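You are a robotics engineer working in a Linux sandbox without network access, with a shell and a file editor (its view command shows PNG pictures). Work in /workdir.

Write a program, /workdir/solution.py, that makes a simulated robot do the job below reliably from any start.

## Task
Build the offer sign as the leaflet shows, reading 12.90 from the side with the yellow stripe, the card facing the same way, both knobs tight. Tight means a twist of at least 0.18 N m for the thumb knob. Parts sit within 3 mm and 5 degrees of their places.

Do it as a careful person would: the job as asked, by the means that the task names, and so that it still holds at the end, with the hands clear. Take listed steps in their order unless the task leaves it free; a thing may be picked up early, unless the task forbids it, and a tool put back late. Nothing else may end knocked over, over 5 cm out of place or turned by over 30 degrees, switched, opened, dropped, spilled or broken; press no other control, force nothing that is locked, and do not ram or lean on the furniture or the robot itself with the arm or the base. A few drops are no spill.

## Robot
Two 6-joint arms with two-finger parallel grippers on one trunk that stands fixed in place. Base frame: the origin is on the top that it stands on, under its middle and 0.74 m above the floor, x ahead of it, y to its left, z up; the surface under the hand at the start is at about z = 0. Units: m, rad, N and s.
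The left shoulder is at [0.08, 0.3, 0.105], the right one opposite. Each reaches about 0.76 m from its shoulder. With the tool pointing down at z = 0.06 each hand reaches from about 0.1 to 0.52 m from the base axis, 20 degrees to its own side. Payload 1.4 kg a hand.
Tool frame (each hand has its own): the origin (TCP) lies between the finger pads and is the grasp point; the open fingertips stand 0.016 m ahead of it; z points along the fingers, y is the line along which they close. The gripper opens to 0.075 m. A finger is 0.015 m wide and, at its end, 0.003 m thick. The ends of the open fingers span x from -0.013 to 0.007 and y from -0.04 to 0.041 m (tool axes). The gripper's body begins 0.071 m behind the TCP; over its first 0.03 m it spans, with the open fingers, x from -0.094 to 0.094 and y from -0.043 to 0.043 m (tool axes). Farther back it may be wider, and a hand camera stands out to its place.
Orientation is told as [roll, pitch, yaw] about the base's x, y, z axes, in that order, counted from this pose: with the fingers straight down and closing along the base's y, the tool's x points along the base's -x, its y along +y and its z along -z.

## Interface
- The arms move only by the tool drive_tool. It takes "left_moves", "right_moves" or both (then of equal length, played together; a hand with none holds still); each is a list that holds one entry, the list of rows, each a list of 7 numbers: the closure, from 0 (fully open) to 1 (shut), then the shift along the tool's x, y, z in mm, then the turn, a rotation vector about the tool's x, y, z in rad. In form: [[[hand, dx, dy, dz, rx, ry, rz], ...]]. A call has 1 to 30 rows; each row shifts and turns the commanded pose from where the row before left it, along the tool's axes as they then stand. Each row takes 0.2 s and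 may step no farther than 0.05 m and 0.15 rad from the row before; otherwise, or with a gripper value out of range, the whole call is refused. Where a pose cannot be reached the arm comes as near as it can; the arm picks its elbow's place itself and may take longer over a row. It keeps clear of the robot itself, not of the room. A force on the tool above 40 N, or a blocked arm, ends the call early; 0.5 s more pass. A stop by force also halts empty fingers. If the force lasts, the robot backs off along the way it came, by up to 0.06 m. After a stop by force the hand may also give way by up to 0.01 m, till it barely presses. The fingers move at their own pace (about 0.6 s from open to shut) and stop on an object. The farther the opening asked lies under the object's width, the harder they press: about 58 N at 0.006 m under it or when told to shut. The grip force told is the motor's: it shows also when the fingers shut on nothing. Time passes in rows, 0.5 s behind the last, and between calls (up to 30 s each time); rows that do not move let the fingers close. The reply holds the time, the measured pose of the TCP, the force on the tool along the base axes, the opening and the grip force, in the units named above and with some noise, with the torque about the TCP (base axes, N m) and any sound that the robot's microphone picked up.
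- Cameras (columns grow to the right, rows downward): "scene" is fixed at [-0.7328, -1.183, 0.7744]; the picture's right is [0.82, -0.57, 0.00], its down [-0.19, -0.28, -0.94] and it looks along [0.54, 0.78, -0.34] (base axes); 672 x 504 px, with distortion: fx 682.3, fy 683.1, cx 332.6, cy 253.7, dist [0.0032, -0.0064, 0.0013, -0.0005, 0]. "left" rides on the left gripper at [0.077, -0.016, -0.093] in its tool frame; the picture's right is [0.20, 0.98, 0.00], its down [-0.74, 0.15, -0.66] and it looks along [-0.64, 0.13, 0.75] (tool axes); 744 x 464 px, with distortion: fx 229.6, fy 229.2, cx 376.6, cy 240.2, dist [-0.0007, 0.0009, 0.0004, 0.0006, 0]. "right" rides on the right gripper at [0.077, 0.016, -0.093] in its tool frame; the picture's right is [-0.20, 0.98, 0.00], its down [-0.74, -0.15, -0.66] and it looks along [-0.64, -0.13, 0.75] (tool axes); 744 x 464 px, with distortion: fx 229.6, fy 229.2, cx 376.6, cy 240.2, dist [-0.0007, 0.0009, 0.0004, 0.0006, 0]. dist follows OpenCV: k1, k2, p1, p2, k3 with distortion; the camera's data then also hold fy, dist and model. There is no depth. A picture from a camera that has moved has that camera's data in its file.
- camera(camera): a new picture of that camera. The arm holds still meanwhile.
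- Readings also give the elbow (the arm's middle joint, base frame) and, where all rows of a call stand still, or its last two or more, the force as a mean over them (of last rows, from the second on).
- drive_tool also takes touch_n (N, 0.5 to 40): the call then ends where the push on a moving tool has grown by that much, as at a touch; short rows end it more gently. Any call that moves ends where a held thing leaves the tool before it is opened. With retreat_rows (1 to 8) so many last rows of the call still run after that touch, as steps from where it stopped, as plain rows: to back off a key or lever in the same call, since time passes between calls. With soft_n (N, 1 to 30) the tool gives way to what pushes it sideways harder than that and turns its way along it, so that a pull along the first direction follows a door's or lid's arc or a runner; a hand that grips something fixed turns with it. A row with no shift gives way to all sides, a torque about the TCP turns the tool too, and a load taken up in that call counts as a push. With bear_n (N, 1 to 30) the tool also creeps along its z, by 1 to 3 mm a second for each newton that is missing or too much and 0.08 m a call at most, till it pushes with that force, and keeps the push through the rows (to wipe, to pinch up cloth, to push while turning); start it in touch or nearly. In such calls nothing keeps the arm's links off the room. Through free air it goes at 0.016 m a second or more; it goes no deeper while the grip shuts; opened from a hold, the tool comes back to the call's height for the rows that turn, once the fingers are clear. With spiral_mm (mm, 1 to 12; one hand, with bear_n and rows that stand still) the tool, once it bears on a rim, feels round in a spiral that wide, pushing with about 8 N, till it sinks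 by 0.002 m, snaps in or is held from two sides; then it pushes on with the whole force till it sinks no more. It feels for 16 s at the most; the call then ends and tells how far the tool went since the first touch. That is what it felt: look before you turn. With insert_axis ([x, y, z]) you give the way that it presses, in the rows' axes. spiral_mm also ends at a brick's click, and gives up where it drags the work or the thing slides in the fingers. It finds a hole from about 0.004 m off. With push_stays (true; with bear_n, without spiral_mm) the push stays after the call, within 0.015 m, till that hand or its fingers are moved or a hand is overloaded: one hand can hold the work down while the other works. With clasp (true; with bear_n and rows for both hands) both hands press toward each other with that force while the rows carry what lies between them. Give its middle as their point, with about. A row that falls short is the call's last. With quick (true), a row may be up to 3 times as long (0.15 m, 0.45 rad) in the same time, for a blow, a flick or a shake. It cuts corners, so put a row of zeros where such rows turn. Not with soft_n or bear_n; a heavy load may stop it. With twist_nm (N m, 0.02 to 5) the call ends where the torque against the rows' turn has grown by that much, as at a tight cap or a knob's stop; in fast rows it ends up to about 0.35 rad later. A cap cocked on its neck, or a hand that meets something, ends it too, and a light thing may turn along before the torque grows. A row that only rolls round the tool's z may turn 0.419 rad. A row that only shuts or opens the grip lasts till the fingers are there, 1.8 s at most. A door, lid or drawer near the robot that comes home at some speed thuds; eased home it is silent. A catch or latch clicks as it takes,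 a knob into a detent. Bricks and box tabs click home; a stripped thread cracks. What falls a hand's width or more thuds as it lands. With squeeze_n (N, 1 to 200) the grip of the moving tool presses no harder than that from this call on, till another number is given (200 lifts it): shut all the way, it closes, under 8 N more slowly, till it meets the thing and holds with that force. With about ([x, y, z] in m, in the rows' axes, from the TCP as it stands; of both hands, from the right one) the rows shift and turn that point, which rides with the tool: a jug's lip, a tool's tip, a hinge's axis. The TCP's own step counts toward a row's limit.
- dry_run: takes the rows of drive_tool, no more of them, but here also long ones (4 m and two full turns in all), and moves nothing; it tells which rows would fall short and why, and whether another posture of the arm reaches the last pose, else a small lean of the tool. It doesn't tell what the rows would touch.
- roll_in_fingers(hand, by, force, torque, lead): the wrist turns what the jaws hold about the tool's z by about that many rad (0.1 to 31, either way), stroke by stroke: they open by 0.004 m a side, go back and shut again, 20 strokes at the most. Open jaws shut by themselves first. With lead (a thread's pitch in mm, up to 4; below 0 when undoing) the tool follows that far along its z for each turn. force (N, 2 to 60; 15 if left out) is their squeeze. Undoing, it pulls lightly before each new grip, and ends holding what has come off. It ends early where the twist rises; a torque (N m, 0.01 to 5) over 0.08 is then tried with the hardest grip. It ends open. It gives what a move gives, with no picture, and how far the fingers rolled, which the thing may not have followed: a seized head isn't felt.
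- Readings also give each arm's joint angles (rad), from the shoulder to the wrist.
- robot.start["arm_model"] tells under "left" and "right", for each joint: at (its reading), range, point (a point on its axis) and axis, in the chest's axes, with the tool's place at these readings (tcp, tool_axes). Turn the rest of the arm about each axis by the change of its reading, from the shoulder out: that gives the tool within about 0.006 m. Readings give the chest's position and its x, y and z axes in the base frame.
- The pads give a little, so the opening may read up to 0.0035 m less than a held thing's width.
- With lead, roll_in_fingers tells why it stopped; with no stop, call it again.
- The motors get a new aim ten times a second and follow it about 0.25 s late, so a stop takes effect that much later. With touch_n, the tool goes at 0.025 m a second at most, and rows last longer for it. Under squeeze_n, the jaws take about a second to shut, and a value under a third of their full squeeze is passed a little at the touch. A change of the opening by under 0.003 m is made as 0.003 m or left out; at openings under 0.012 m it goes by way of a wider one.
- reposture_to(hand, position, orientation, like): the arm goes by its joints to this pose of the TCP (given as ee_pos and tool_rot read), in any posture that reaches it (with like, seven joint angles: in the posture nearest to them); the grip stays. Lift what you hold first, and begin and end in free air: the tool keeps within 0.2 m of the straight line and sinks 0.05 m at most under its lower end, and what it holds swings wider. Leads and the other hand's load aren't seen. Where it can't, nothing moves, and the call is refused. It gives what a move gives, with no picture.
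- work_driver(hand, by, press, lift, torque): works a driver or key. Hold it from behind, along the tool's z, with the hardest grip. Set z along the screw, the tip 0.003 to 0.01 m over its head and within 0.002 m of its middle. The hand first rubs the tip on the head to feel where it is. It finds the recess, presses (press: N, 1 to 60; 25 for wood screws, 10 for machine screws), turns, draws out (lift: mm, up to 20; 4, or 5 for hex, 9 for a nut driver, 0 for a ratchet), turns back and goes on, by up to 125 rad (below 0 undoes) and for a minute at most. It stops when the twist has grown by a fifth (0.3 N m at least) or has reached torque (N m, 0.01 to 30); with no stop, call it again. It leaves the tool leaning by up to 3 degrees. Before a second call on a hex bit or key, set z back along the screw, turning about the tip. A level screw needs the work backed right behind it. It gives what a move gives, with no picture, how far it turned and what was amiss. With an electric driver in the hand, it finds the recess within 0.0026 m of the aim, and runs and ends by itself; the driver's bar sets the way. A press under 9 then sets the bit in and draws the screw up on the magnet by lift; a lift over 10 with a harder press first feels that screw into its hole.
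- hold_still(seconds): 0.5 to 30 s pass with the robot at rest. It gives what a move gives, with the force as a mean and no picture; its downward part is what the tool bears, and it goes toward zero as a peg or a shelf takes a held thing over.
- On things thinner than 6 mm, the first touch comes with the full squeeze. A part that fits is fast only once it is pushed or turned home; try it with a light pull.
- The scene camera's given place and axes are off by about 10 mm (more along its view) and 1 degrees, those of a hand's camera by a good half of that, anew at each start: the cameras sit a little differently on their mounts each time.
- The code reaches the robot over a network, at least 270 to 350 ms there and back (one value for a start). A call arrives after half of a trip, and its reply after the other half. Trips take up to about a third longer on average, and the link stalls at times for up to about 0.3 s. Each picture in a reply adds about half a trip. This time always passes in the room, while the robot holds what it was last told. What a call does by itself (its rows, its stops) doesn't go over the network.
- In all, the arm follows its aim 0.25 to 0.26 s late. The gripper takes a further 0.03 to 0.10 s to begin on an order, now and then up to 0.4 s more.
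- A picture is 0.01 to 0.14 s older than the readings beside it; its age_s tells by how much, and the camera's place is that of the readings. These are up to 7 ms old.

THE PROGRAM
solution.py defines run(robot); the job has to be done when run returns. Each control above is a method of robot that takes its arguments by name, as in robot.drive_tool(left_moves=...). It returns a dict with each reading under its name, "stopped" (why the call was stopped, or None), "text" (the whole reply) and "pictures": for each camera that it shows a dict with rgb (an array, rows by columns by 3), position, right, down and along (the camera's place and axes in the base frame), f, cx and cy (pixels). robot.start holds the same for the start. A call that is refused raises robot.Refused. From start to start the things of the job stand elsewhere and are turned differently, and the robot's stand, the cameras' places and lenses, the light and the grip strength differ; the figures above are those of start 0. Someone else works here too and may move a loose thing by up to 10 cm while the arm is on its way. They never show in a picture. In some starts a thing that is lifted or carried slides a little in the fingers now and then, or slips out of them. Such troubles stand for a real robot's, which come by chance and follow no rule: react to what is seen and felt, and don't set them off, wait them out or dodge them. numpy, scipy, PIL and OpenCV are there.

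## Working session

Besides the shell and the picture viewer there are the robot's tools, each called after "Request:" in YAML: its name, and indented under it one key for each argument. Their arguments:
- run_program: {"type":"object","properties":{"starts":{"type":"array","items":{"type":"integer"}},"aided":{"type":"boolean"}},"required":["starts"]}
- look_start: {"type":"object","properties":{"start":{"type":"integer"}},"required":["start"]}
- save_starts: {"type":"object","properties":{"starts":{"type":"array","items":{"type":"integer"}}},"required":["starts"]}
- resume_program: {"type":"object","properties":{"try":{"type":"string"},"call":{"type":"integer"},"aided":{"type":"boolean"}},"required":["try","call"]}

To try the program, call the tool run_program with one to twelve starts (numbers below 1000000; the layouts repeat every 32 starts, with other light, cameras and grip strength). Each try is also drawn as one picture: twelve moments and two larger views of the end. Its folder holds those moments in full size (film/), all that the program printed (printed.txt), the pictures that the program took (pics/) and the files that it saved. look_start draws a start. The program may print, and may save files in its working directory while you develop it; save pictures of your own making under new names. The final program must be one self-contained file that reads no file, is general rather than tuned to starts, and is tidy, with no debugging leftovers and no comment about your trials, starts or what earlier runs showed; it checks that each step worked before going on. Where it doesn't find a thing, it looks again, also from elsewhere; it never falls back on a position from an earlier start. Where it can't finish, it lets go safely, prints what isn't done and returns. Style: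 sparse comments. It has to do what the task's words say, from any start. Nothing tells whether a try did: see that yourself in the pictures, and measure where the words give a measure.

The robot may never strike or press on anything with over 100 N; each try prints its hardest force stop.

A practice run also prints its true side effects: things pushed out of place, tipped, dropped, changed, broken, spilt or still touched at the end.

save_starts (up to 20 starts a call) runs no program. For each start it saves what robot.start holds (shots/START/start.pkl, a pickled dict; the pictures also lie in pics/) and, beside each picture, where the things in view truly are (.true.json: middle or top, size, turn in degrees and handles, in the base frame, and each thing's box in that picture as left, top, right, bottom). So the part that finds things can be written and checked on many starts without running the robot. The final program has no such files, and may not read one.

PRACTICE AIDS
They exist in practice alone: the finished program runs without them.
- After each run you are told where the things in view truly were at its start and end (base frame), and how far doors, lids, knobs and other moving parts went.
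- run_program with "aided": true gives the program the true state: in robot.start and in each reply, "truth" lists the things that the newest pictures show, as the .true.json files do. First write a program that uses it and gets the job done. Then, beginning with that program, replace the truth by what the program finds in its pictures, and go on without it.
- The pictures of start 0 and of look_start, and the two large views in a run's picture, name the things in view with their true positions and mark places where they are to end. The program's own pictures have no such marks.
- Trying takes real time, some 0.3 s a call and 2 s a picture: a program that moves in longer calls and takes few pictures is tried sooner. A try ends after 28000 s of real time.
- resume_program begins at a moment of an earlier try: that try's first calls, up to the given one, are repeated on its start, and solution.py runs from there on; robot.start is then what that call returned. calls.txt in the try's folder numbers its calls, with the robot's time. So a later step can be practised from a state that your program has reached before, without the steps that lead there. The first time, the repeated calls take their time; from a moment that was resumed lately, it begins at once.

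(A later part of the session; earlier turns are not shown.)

View /workdir/view/a.png

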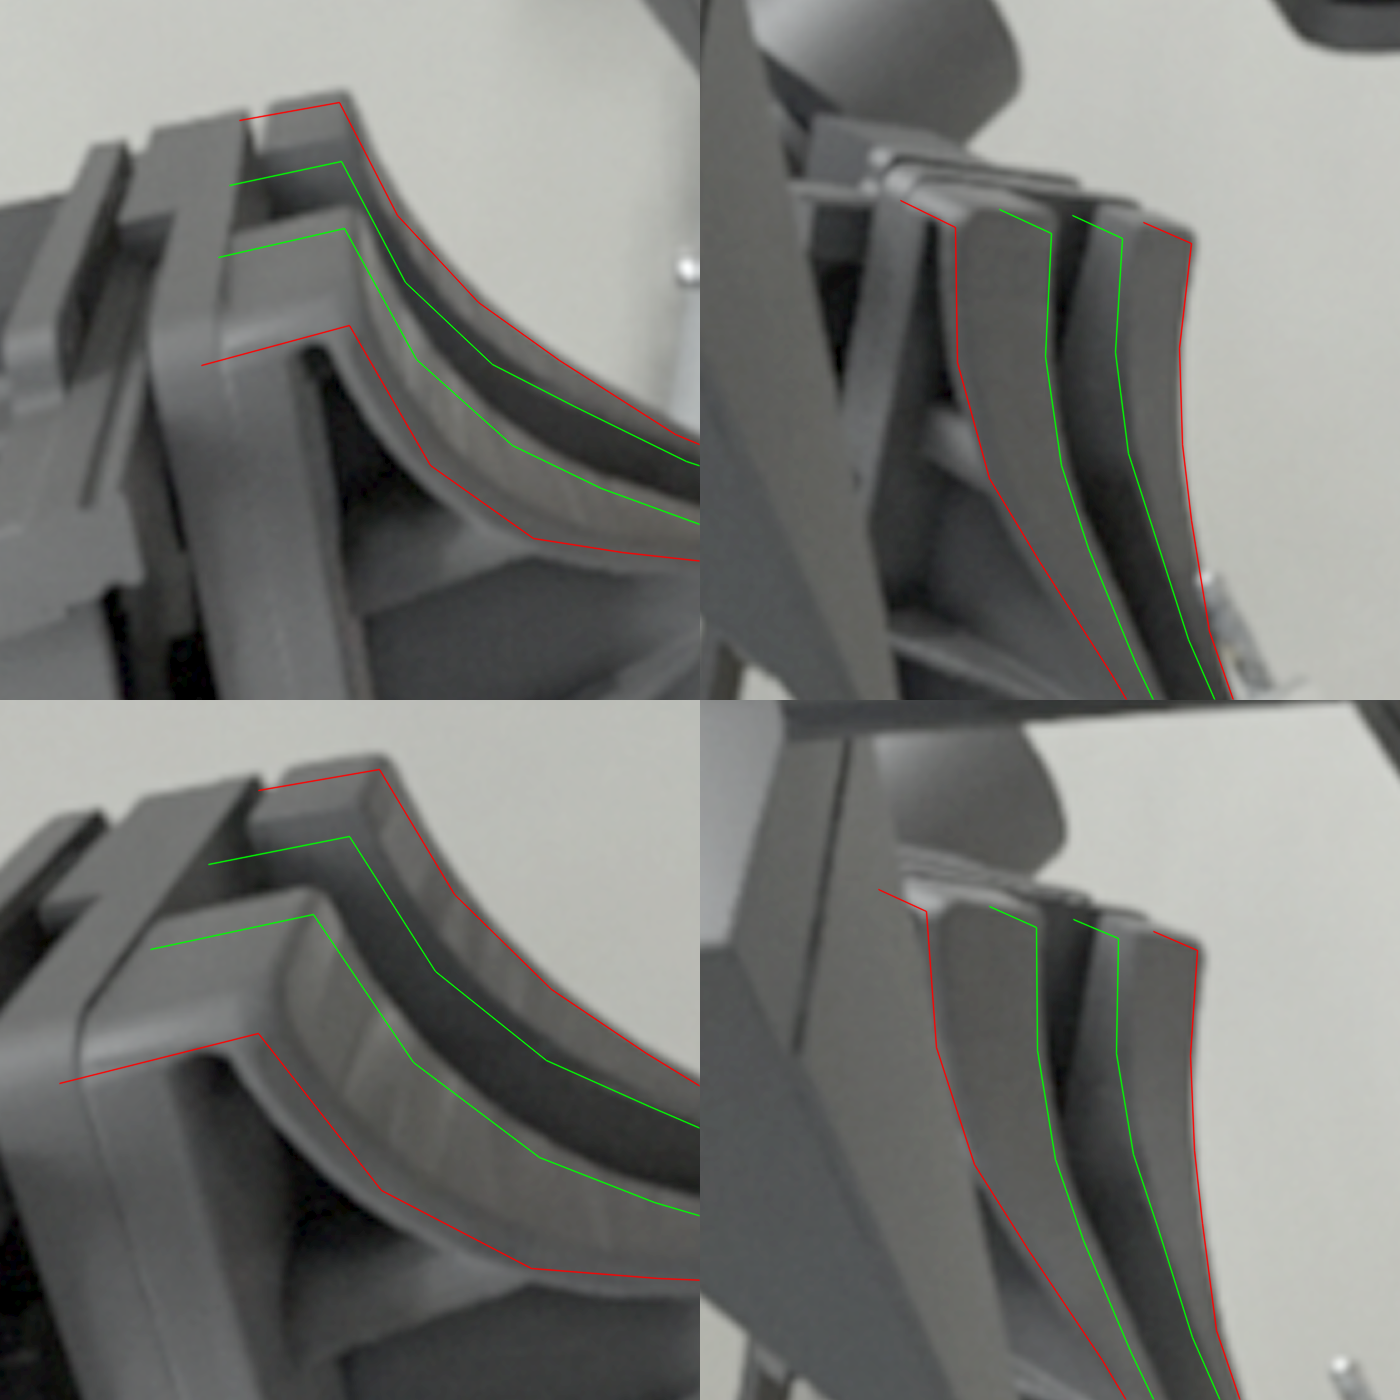

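```bash
cd /workdir && wc -l src/* && cat src/a_geom.py src/b_arm.py src/c_shapes.py
```

```text
   129 src/a_geom.py
   189 src/b_arm.py
   158 src/c_shapes.py
   100 src/d_picture.py
   106 src/e_belief.py
   176 src/f_track.py
   248 src/g_sight.py
   203 src/h_plan.py
   159 src/i_drive.py
   249 src/j1_survey.py
   114 src/j2_read.py
   191 src/k_grasp.py
   208 src/m_handle.py
    47 src/n_seats.py
    81 src/p_knobs.py
    55 src/q_rake.py
   171 src/r_job.py
  2584 total
"""Build the offer sign: posts, tile rail, 12.90, card rail, card, top rail and two knobs."""
import copy
import itertools
from collections import namedtuple
from contextlib import suppress
from functools import cache, cached_property, partial

import cv2
import numpy as np
from scipy.linalg import block_diag
from scipy.optimize import linear_sum_assignment
from scipy.spatial.transform import Rotation

EX, EY, EZ = np.eye(3)
MM = 0.001
RNG = np.random.default_rng(0)


class Failure(Exception):
    """The job can't be finished."""


class OutOfReach(Failure):
    """A thing can neither be grasped nor drawn nearer."""


class Trouble(Failure):
    """A step did not work out; the job looks again and tries anew."""


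class Astray(Trouble):
    """A thing is not where it was taken to be."""

    def __init__(self, thing):
        super().__init__(f"the {thing.name} is not where it was")
        self.thing = thing


# ---------------------------------------------------------------- geometry

def rot(axis, angle):
    c, s = np.cos(angle), np.sin(angle)
    i, j = (axis + 1) % 3, (axis + 2) % 3
    R = np.zeros(np.shape(angle) + (3, 3))
    R[..., axis, axis] = 1
    R[..., i, i] = R[..., j, j] = c
    R[..., j, i], R[..., i, j] = s, -s
    return R


def exp_rot(v):
    v = np.array(v, float)
    return Rotation.from_rotvec(v.reshape(-1, 3)).as_matrix().reshape(v.shape + (3,))


def log_rot(R):
    return Rotation.from_matrix(R.reshape(-1, 3, 3).copy()).as_rotvec().reshape(R.shape[:-1])


def frame(p=(0, 0, 0), R=np.eye(3)):
    T = np.zeros(np.broadcast_shapes(np.shape(p)[:-1], R.shape[:-2]) + (4, 4))
    T[..., :3, :3], T[..., :3, 3], T[..., 3, 3] = R, p, 1
    return T


def pos(T):
    return T[..., :3, 3]


def axes(T):
    return T[..., :3, :3]


def turned(R, v):
    return (R @ np.asarray(v, float)[..., None])[..., 0]


def inv(T):
    back = axes(T).swapaxes(-1, -2)
    return frame(-turned(back, pos(T)), back)


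def apply(T, points):
    points = np.asarray(points, float)
    if points.ndim == 1:
        return turned(axes(T), points) + pos(T)
    return points @ axes(T).swapaxes(-1, -2) + pos(T)[..., None, :]


def shifted(T, d):
    return frame(pos(T) + d, axes(T))


def nudged(T, d):
    """T shifted by d[:3] and turned about its own origin by d[3:], both in the outer axes."""
    return frame(pos(T) + d[..., :3], exp_rot(d[..., 3:]) @ axes(T))


def between(A, B):
    return np.concatenate([pos(B) - pos(A), log_rot(axes(B) @ axes(A).swapaxes(-1, -2))], -1)


def twists(R, centre):
    """Columns: how a shift along, and a turn about, the axes R at centre move the origin."""
    return np.block([[R, np.cross(centre, R.T).T], [np.zeros((3, 3)), R]])


def yaw_of(T):
    return np.arctan2(T[..., 1, 0], T[..., 0, 0])


def wrap(a, period=2 * np.pi):
    return (a + period / 2) % period - period / 2


def norm(v):
    return np.sqrt(np.einsum("...i,...i", v, v))


def unit(v):
    return v / np.maximum(norm(v), 1e-12)[..., None]


def grid(*values):
    return np.array(list(itertools.product(*values)), float)


def ramp(x, zero, one):
    return np.clip((x - zero) / (one - zero), 0, 1)
# ---------------------------------------------------------------- the arms

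DOWN = np.diag([-1.0, 1.0, -1.0])
LOW = np.array([-2.58, -1.535, 0.035, -1.535, -1.535, -2.059])
HIGH = np.array([2.58, 2.059, 3.054, 1.535, 1.535, 2.059])
UPPER_ARM, FOREARM, WRIST_DROP = 0.264, np.array([0.245, 0, 0.06]), 0.074
ELBOW_BEND = np.arctan2(FOREARM[2], FOREARM[0])
WRIST_TO_TCP = np.array([0.044, 0, 0.1663])
STIFFNESS = np.array([80.0, 80, 80, 10, 10, 10])
FRICTION_LAG = np.array([7, 15, 14, 14, 12, 11]) * 1e-3
FULL_GAP = 0.075

# Rows of an arm's calibration: per joint an offset, a drift, sag under weight, play against the
# travel, play under weight and a gain; then the mount's and the camera's six small errors.
OFFSET, DRIFT, SAG, PLAY, SLACK, GAIN, MOUNT, LENS = range(8)
CAL_MEAN, CAL_SPREAD = np.zeros((2, 8, 6))
CAL_MEAN[SAG] = np.array([0, 0.8, 1.4, 4, 1, 0]) * 1e-3
CAL_MEAN[PLAY] = np.array([-3, -1, -0.4, -0.8, -1.5, -1.7]) * 1e-3
CAL_MEAN[MOUNT, 4] = -0.013
CAL_SPREAD[:] = np.array([[10, 12, 12, 45, 28, 45], [1, 2, 1.2, 1.5, 2.5, 2.5], [0, 0.7, 1.2, 3, 3, 3],
                          [1.5, 1, 1, 1.2, 2.5, 2], [0, 1.5, 0.5, 2, 2, 2], [3, 3, 2, 2, 4, 2],
                          [12, 6, 4, 10, 10, 8], [5, 5, 5, 7, 7, 7]]) * 1e-3


def chain(q):
    """Joint points, joint axes and the tool's frame, counted from the shoulder."""
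    q = np.moveaxis(q, -1, 0)
    swing = rot(2, q[0])
    wrist = swing @ rot(1, q[1] + q[2] + q[3] - np.pi)
    hand = wrist @ rot(0, q[4])
    R = hand @ rot(2, q[5]) @ DOWN
    shoulder = 0.02 * swing[..., 0]
    elbow = shoulder + UPPER_ARM * (swing @ rot(1, q[1]))[..., 2]
    knuckle = elbow + swing @ rot(1, q[1] + q[2] - np.pi / 2) @ FOREARM
    centre = knuckle - WRIST_DROP * wrist[..., 2]
    points = np.stack([0 * shoulder, shoulder, elbow, knuckle, centre, centre], -2)
    pitch = swing[..., 1]
    spindles = np.stack([swing[..., 2], pitch, pitch, pitch, wrist[..., 0], hand[..., 2]], -2)
    return points, spindles, frame(centre + R @ WRIST_TO_TCP, R)


def joint_angles(T):
    """Inverse of chain; NaN where the pose is out of reach."""
    centre = pos(T) - axes(T) @ WRIST_TO_TCP
    swing = np.arctan2(centre[..., 1], centre[..., 0])
    M = rot(2, -swing) @ axes(T) @ DOWN
    pitch = np.arctan2(M[..., 0, 2], M[..., 2, 2])
    r = norm(centre[..., :2]) - 0.02 + WRIST_DROP * np.sin(pitch)
    z = centre[..., 2] + WRIST_DROP * np.cos(pitch)
    fore = norm(FOREARM)
    c = (r * r + z * z - UPPER_ARM ** 2 - fore ** 2) / (2 * UPPER_ARM * fore)
    bend = np.arccos(np.where((abs(c) < 1) & (norm(centre[..., :2]) > 0.05), c, np.nan))
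    lean = np.arctan2(r, z) - np.arctan2(fore * np.sin(bend), UPPER_ARM + fore * np.cos(bend))
    elbow = bend + ELBOW_BEND
    return np.stack([swing, lean, elbow, pitch + np.pi - lean - elbow,
                     -np.arcsin(np.clip(M[..., 1, 2], -1, 1)),
                     np.arctan2(M[..., 1, 0], M[..., 1, 1])], -1)


def within_limits(q, margin=0.05):
    return ((q > LOW + margin) & (q < HIGH - margin)).all(-1) & (q[..., 2] > ELBOW_BEND + 0.2)


def weight_torque(q):
    points, spindles, tool = chain(q)
    centres = np.concatenate([(points[..., 1:5, :] + points[..., 2:, :]) / 2,
                              apply(tool, [[-0.04, 0, -0.095]])], -2)
    weights = -9.81 * np.array([1.47, 0.98, 0.47, 0.35, 0.6])
    borne = np.triu(np.ones((6, 6)))[:, 1:] * weights
    levers = borne @ centres - borne.sum(1)[:, None] * points
    return (np.cross(levers, EZ) * spindles).sum(-1)


def finger_thickness(z):
    return np.interp(z, [-0.053, -0.012, 0.016], [0.0245, 0.0072, 0.0023])


def finger_back(z):
    return np.interp(z, [-0.065, -0.042, 0.016], [-0.09, -0.053, -0.006])


def finger_balls():
    balls = []
    for z in np.array([14.5, 9, 3, -4, -12, -21, -31, -43, -57]) * MM:
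        r = finger_thickness(z) / 2
        back, front = finger_back(z) + r, 0.007 - r
        count = int((front - back) / max(1.8 * r, 0.007)) + 2
        balls += [(x, r, z, r) for x in np.linspace(back, front, count)]
    balls += [(finger_back(z) + 0.0015, 0.0015, z, 0.0015) for z in np.arange(0.006, -0.036, -0.004)]
    balls += [(0.0055, 0.0015, z, 0.0015) for z in np.arange(-0.002, -0.025, -0.006)]
    return np.array(balls)


FINGER, LIMB_BALLS = finger_balls(), 13
PALM = np.vstack([grid(np.linspace(-0.085, -0.003, 6), [-0.034, -0.016, 0, 0.016, 0.034], [-0.079], [0.0105]),
                  grid([-0.022, -0.011, 0], [-0.018, -0.006, 0.006, 0.018], [-0.07], [0.008]),
                  grid([-0.044], [0], [-0.105, -0.13, -0.16, -0.19], [0.033]),
                  [(x, -0.003 - 0.17 * x, -0.111, 0.007) for x in np.arange(0, 0.07, 0.011)],
                  [(0.088, -0.019, -0.106, 0.017)]])


def pose_told(reply, name):
    turn = Rotation.from_euler("xyz", reply[name + "_tool_rot"]).as_matrix()
    return frame(reply[name + "_ee_pos"], turn @ DOWN)


def camera_told(shot):
    return frame(shot["position"], exp_rot(log_rot(np.array([shot["right"], shot["down"], shot["along"]]).T)))


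class Arm:
    """An arm's state as read, and its true shape as far as the pictures have told it."""

    def __init__(self, name, index):
        self.name, self.side = name, 1 if name == "left" else -1
        self.home = np.array([0.06, 0.3 * self.side, 0.105])
        self.cal, self.slots = CAL_MEAN.copy(), index + np.arange(CAL_MEAN.size).reshape(8, 6)
        self.q = self.aim = self.goal = None
        self.way, self.lean, self.seen_at, self.bias = np.zeros((4, 6))
        self.lag = FRICTION_LAG.copy()
        self.gap, self.closure, self.held, self.held_gap = FULL_GAP, 0.0, None, 0.0

    def has_lost(self):
        return self.held is not None and self.gap < 0.45 * self.held_gap

    def read(self, reply):
        q = np.array(reply[self.name + "_joint angles"])[[0, 1, 3, 4, 5, 6]]
        self.q = (q - [0, 0, 0, 0, np.pi / 2, 0]) * [-self.side, 1, 1, 1, self.side, self.side]
        self.gap = reply[self.name + "_finger_gap"]
        self.read_pose(pose_told(reply, self.name))

    def read_pose(self, T):
        """A told pose has finer steps than the told joint angles."""
        q = joint_angles(shifted(T, -self.home))
        if abs(q - self.q).max() < 0.1:
            self.q = q

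    def terms(self, q, way):
        torque, one = weight_torque(q), np.ones_like(q)
        return np.stack([one, one, torque, way * one, np.tanh(torque / 0.03),
                         q - [0, 0.5, 1.3, 1, 0, 0]], -2)

    def error(self, q, way):
        return (self.terms(q, way) * self.cal[:MOUNT]).sum(-2)

    def mount(self):
        return nudged(frame(self.home), self.cal[MOUNT])

    def lens(self):
        s = self.side
        R = np.array([[0.2028 * s, 0.9792, 0], [-0.7388, 0.153 * s, -0.6563],
                      [-0.6427, 0.1331 * s, 0.7545]]).T
        return nudged(frame([0.0775, -0.0168 * s, -0.0938], exp_rot(log_rot(R))), self.cal[LENS])

    def links(self, q=None, way=0):
        if q is None:
            q, way = self.q, self.way
        points, spindles, tool = chain(q + self.error(q, way))
        mount = self.mount()
        return apply(mount, points), spindles @ axes(mount).T, mount @ tool

    def tool(self, q=None, way=0):
        return self.links(q, way)[2]

    def solve(self, T, way=0):
        """The readings at which the tool truly stands at T."""
        q = joint_angles(inv(self.mount()) @ T)
        return q - self.error(q - self.cal[OFFSET], way)

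    def jacobian(self, q, way=0):
        points, spindles, _ = self.links(q, way)
        return np.vstack([np.cross(points, spindles).T, spindles.T])

    def balls(self, q, gap):
        """Centres and radii of balls that fill the arm, the fingers first."""
        points, spindles, tool = self.links(q)
        hand = np.vstack([FINGER, FINGER * [1, -1, 1, 1], PALM * [1, self.side, 1, 1]])
        spread = np.repeat([EY / 2, -EY / 2, 0 * EY], [len(FINGER), len(FINGER), len(PALM)], 0)
        shoulder, elbow, knuckle, centre = np.moveaxis(points[..., 1:5, :], -2, 0)
        bow = unit(np.cross(knuckle - elbow, spindles[..., 2, :]))
        motor = spindles[..., 4, :]
        limbs = [(shoulder + t * (elbow - shoulder), 0.048) for t in (0.4, 0.6, 0.8, 1)]
        limbs += [(elbow + t * (knuckle - elbow) + 0.045 * (1 - t) * bow, 0.04)
                  for t in (0.2, 0.36, 0.52, 0.68, 0.84)]
        limbs += [(knuckle, 0.048), (centre + 0.045 * motor, 0.036), (centre + 0.08 * motor, 0.039),
                  ((knuckle + centre) / 2 + 0.04 * motor, 0.036)]
        centres = np.concatenate([apply(tool, hand[:, :3] + np.multiply.outer(gap, spread)),
                                  np.stack([c for c, _ in limbs], -2)], -2)
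        return centres, np.r_[hand[:, 3], [r for _, r in limbs]]
# ---------------------------------------------------------------- the parts' shapes

DARK, WHITE, RED, YELLOW, GREEN, WOOD, METAL = range(7)
QUARTER = np.pi / 2
UPRIGHT = np.eye(3)[None]
SPOKES, FACETS = rot(2, (np.arange(24) + [[0], [0.5]]) * np.pi / 12)[..., 0]


class Shape:
    """Edges to be found in pictures, boxes to keep clear of, and a coloured skin.

    It is given in mm with z from the foot, and kept in m about its middle. x runs along
    the part, and its printed side faces -y.
    """

    def __init__(self, size, colour):
        self.size, self.colour = np.array(size) * MM, colour
        self.edges, self.boxes = np.zeros((0, 13)), np.zeros((0, 6))
        self.skin, self.halo = np.zeros((0, 7)), np.zeros((0, 10))
        self.badge = None

    def point(self, p):
        return np.asarray(p, float) * MM - self.size[2] / 2 * EZ

    def edge(self, a, b, face, other, outline_only=False):
        self.edges = np.vstack([self.edges, np.r_[self.point(a), self.point(b), face, other, outline_only]])

    def box(self, size, at=(0, 0, 0), edges=True, foot=True, painted=True, solid=True):
        half = np.array(size) / 2
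        middle = at + half[2] * EZ
        if solid:
            self.boxes = np.vstack([self.boxes, np.r_[self.point(middle), half * MM]])
        for i, j, k in ((0, 1, 2), (1, 2, 0), (2, 0, 1)):
            u, v, w = np.eye(3)[[i, j, k]]
            for a, b in grid([-1, 1], [-1, 1]):
                centre = middle + a * half[i] * u + b * half[j] * v
                if edges and (foot or centre[2] > at[2]):
                    self.edge(centre - half[k] * w, centre + half[k] * w, a * u, b * v)
                for t in spaced(size[k], 30, 2) if painted else ():
                    p = self.point(centre + 5 * (a * u + b * v) + t * w)
                    self.halo = np.vstack([self.halo, np.r_[p, a * u, b * v, min(size[k] / 2, 30)]])
            for a in (-1, 1) if painted else ():
                face = self.spots(middle + a * half[k] * w, size[i] * u, size[j] * v, a * w)
                self.skin = np.vstack([self.skin, face])
        return self

    def spots(self, middle, u, v, face):
        steps = grid(*(np.linspace(-1, 1, max(round(n / 24), 1 + (n > 10) + (n > 26))) * (n > 10) * (n / 2 - 3.5)
                       for n in (norm(u), norm(v))))
        area = norm(u) * norm(v) / len(steps)
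        return np.array([np.r_[self.point(middle + a * unit(u) + b * unit(v)), face, area] for a, b in steps])

    def loop(self, corners, face):
        for a, b in zip(corners, np.roll(corners, -1, 0)):
            self.edge(a, b, face, face)
        return self

    def patch(self, middle, size, face=EZ, colour=None):
        u, v = size[0] * EX, size[1] * np.cross(face, EX)
        if colour is not None:
            kept = (self.skin[:, 3:6] @ face < 0.5) | (
                abs((self.skin[:, :3] - self.point(middle)) @ unit(np.array([u, v])).T)
                > (np.array(size) / 2 + 2) * MM).any(1)
            self.skin = self.skin[kept]
            self.badge = colour, self.spots(middle, u, v, face)
        return self.loop([middle + (a * u + b * v) / 2 for a, b in ((-1, -1), (1, -1), (1, 1), (-1, 1))], face)

    def rod(self, radius, foot, top):
        for spoke, before, after in zip(SPOKES, np.roll(FACETS, 1, 0), FACETS):
            self.edge(radius * spoke + foot * EZ, radius * spoke + top * EZ, before, after, outline_only=True)
        return self

    def ring(self, radius, z, face):
        for a, b, facet in zip(SPOKES, np.roll(SPOKES, -1, 0), FACETS):
            self.edge(radius * a + z * EZ, radius * b + z * EZ, facet, face)
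        return self

    @cached_property
    def rim(self):
        """Points all over the shape's edges, to test it against obstacles while it is carried."""
        return np.vstack([box[:3] + grid(*(np.linspace(-h, h, int(h / 0.011) + 2) for h in box[3:]))
                          for box in self.boxes])

    @cached_property
    def weight(self):
        return 9.81 * (2400 if self.colour == METAL else 850) * 8 * self.boxes[:, 3:].prod(1).sum()

    def resting(self, turns):
        """The shape's poses on the table, turned as given."""
        return frame(-(turns[..., 2, :] @ self.edges[:, :3].T).min(-1, keepdims=True) * EZ, turns)


def spaced(length, step, least):
    count = max(round(length / step), least)
    return ((np.arange(count) + 0.5) / count - 0.5) * length


def rail(height, colour):
    return Shape((236, 24, height), colour).box((236, 24, height))


SPAN = 100
BASE = Shape((260, 96, 36), DARK).box((260, 96, 12)).patch((0, -35, 15), (121, 17), EZ, YELLOW)
TILE_RAIL = rail(14, RED).patch((0, 0, 14), (160, 15))
CARD_RAIL = rail(20, WHITE).patch((0, 0, 20), (171, 4.6)).patch((0, 0, 0), (160, 15), -EZ)
TOP_RAIL = rail(12, DARK).patch((0, 0, 0), (171, 4.6), -EZ)
for end in (-SPAN, SPAN):
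    BASE.box((26, 26, 24), (end, 0, 12), foot=False, painted=False).patch((end, 0, 36), (12.8, 12.8))
    TILE_RAIL.patch((end, 0, 14), (12.7, 12.7)).patch((end, 0, 0), (12.7, 12.7), -EZ)
    CARD_RAIL.patch((end, 0, 20), (12.8, 12.8)).patch((end, 0, 0), (12.8, 12.8), -EZ)
    TOP_RAIL.loop(3.75 * rot(2, np.arange(8) * np.pi / 4)[..., 0] + (end, 0, 12), EZ)
POST = (Shape((20, 20, 170), METAL).box((12, 12, 148)).box((20, 20, 4), (0, 0, 22), painted=False)
        .rod(3, 148, 170).ring(3, 170, EZ).box((5, 5, 22), (0, 0, 148), edges=False, painted=False))
HOLDER = Shape((200, 80, 24), WOOD).box((200, 80, 24))
CARD = Shape((170, 4, 62), WHITE).box((170, 4, 62)).patch((-55, -2, 30.5), (50, 49), -EY, GREEN)
KNOB = (Shape((28, 28, 20), DARK).box((23, 23, 14), (0, 0, 6), edges=False, solid=False)
        .ring(12.5, 20, EZ).rod(13.8, 6.5, 18).ring(13.5, 6, -EZ).rod(7.5, 0, 6).ring(7.2, 0, -EZ))
for size, z in (((18, 18, 13), 6.5), ((25, 9, 13), 6.5), ((9, 25, 13), 6.5), ((10, 10, 6.5), 0)):
    KNOB.box(size, (0, 0, z), edges=False, painted=False)
TILE_WIDTHS = {"1": 31, "2": 35, ".": 17, "9": 36, "0": 37, "3": 34, "6": 36}
TILES = {mark: Shape((width, 14, 50), YELLOW).box((width, 14, 50)) for mark, width in TILE_WIDTHS.items()}
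LEAFLET = (Shape((420, 2, 297), WHITE).box((420, 2, 297)).patch((100.5, -1, 47), (181, 65), -EY, DARK)
           .box((420, 70, 200), (0, 36, 0), edges=False, painted=False))
LEAFLET_LEAN = rot(0, -0.47)
HALF_TURNS = np.array([np.eye(3), rot(0, np.pi), rot(1, np.pi), rot(2, np.pi)])


def rests_of(shape):
    """The turns in which a shape may be found on the table, but for its yaw and for half turns."""
    if shape is POST:
        return rot(1, np.array([QUARTER]))
    if shape is CARD:
        return rot(0, np.array([-QUARTER]))
    if shape is KNOB:
        return rot(0, np.array([0, 0.75, QUARTER, np.pi]))
    if shape in TILES.values():
        return np.array([np.eye(3), rot(0, -QUARTER), rot(1, QUARTER)])
    return UPRIGHT if shape is HOLDER else rot(0, np.array([0, QUARTER]))


def stances_of(shape):
    """The turns in which a shape may be set down: the usual ones, and all."""
    turns = rests_of(shape)[:, None] @ HALF_TURNS
    return turns[0, turns[0, :, 2, 2] > -0.5], turns[abs(turns[..., 2, :]).max(-1) > 0.99]


def open_fingers(side):
    """The edges of the open fingers that stand out against the room in the hand's own camera."""
    shape, toward_lens = Shape((0, 0, 0), METAL), unit(np.array([0.7, 0, -0.7]))
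    lines = [(k, a, b) for k in (-1, 1) for a, b in (((7, 2.85, 15), (7, 7.63, -12)),
                                                     ((7, 7.63, -12), (7, 23, -48.7)),
                                                     ((-7.1, 0, 14.2), (-54.1, 2.36, -41.6)))]
    lines += [(1, (6, 0, 15.7), (-6, 0, 14.3)), (-1, (4, 24.4, -62.6), (-27, 24.4, -62.6)),
              (1, (4, 26, -68.8), (-18, 26, -68.8))]
    for k, *ends in lines:
        a, b = (np.array(ends) + [0, 37.45, 0]) * [1, k * side, 1]
        shape.edge(a, b, toward_lens, toward_lens)
    return shape
```

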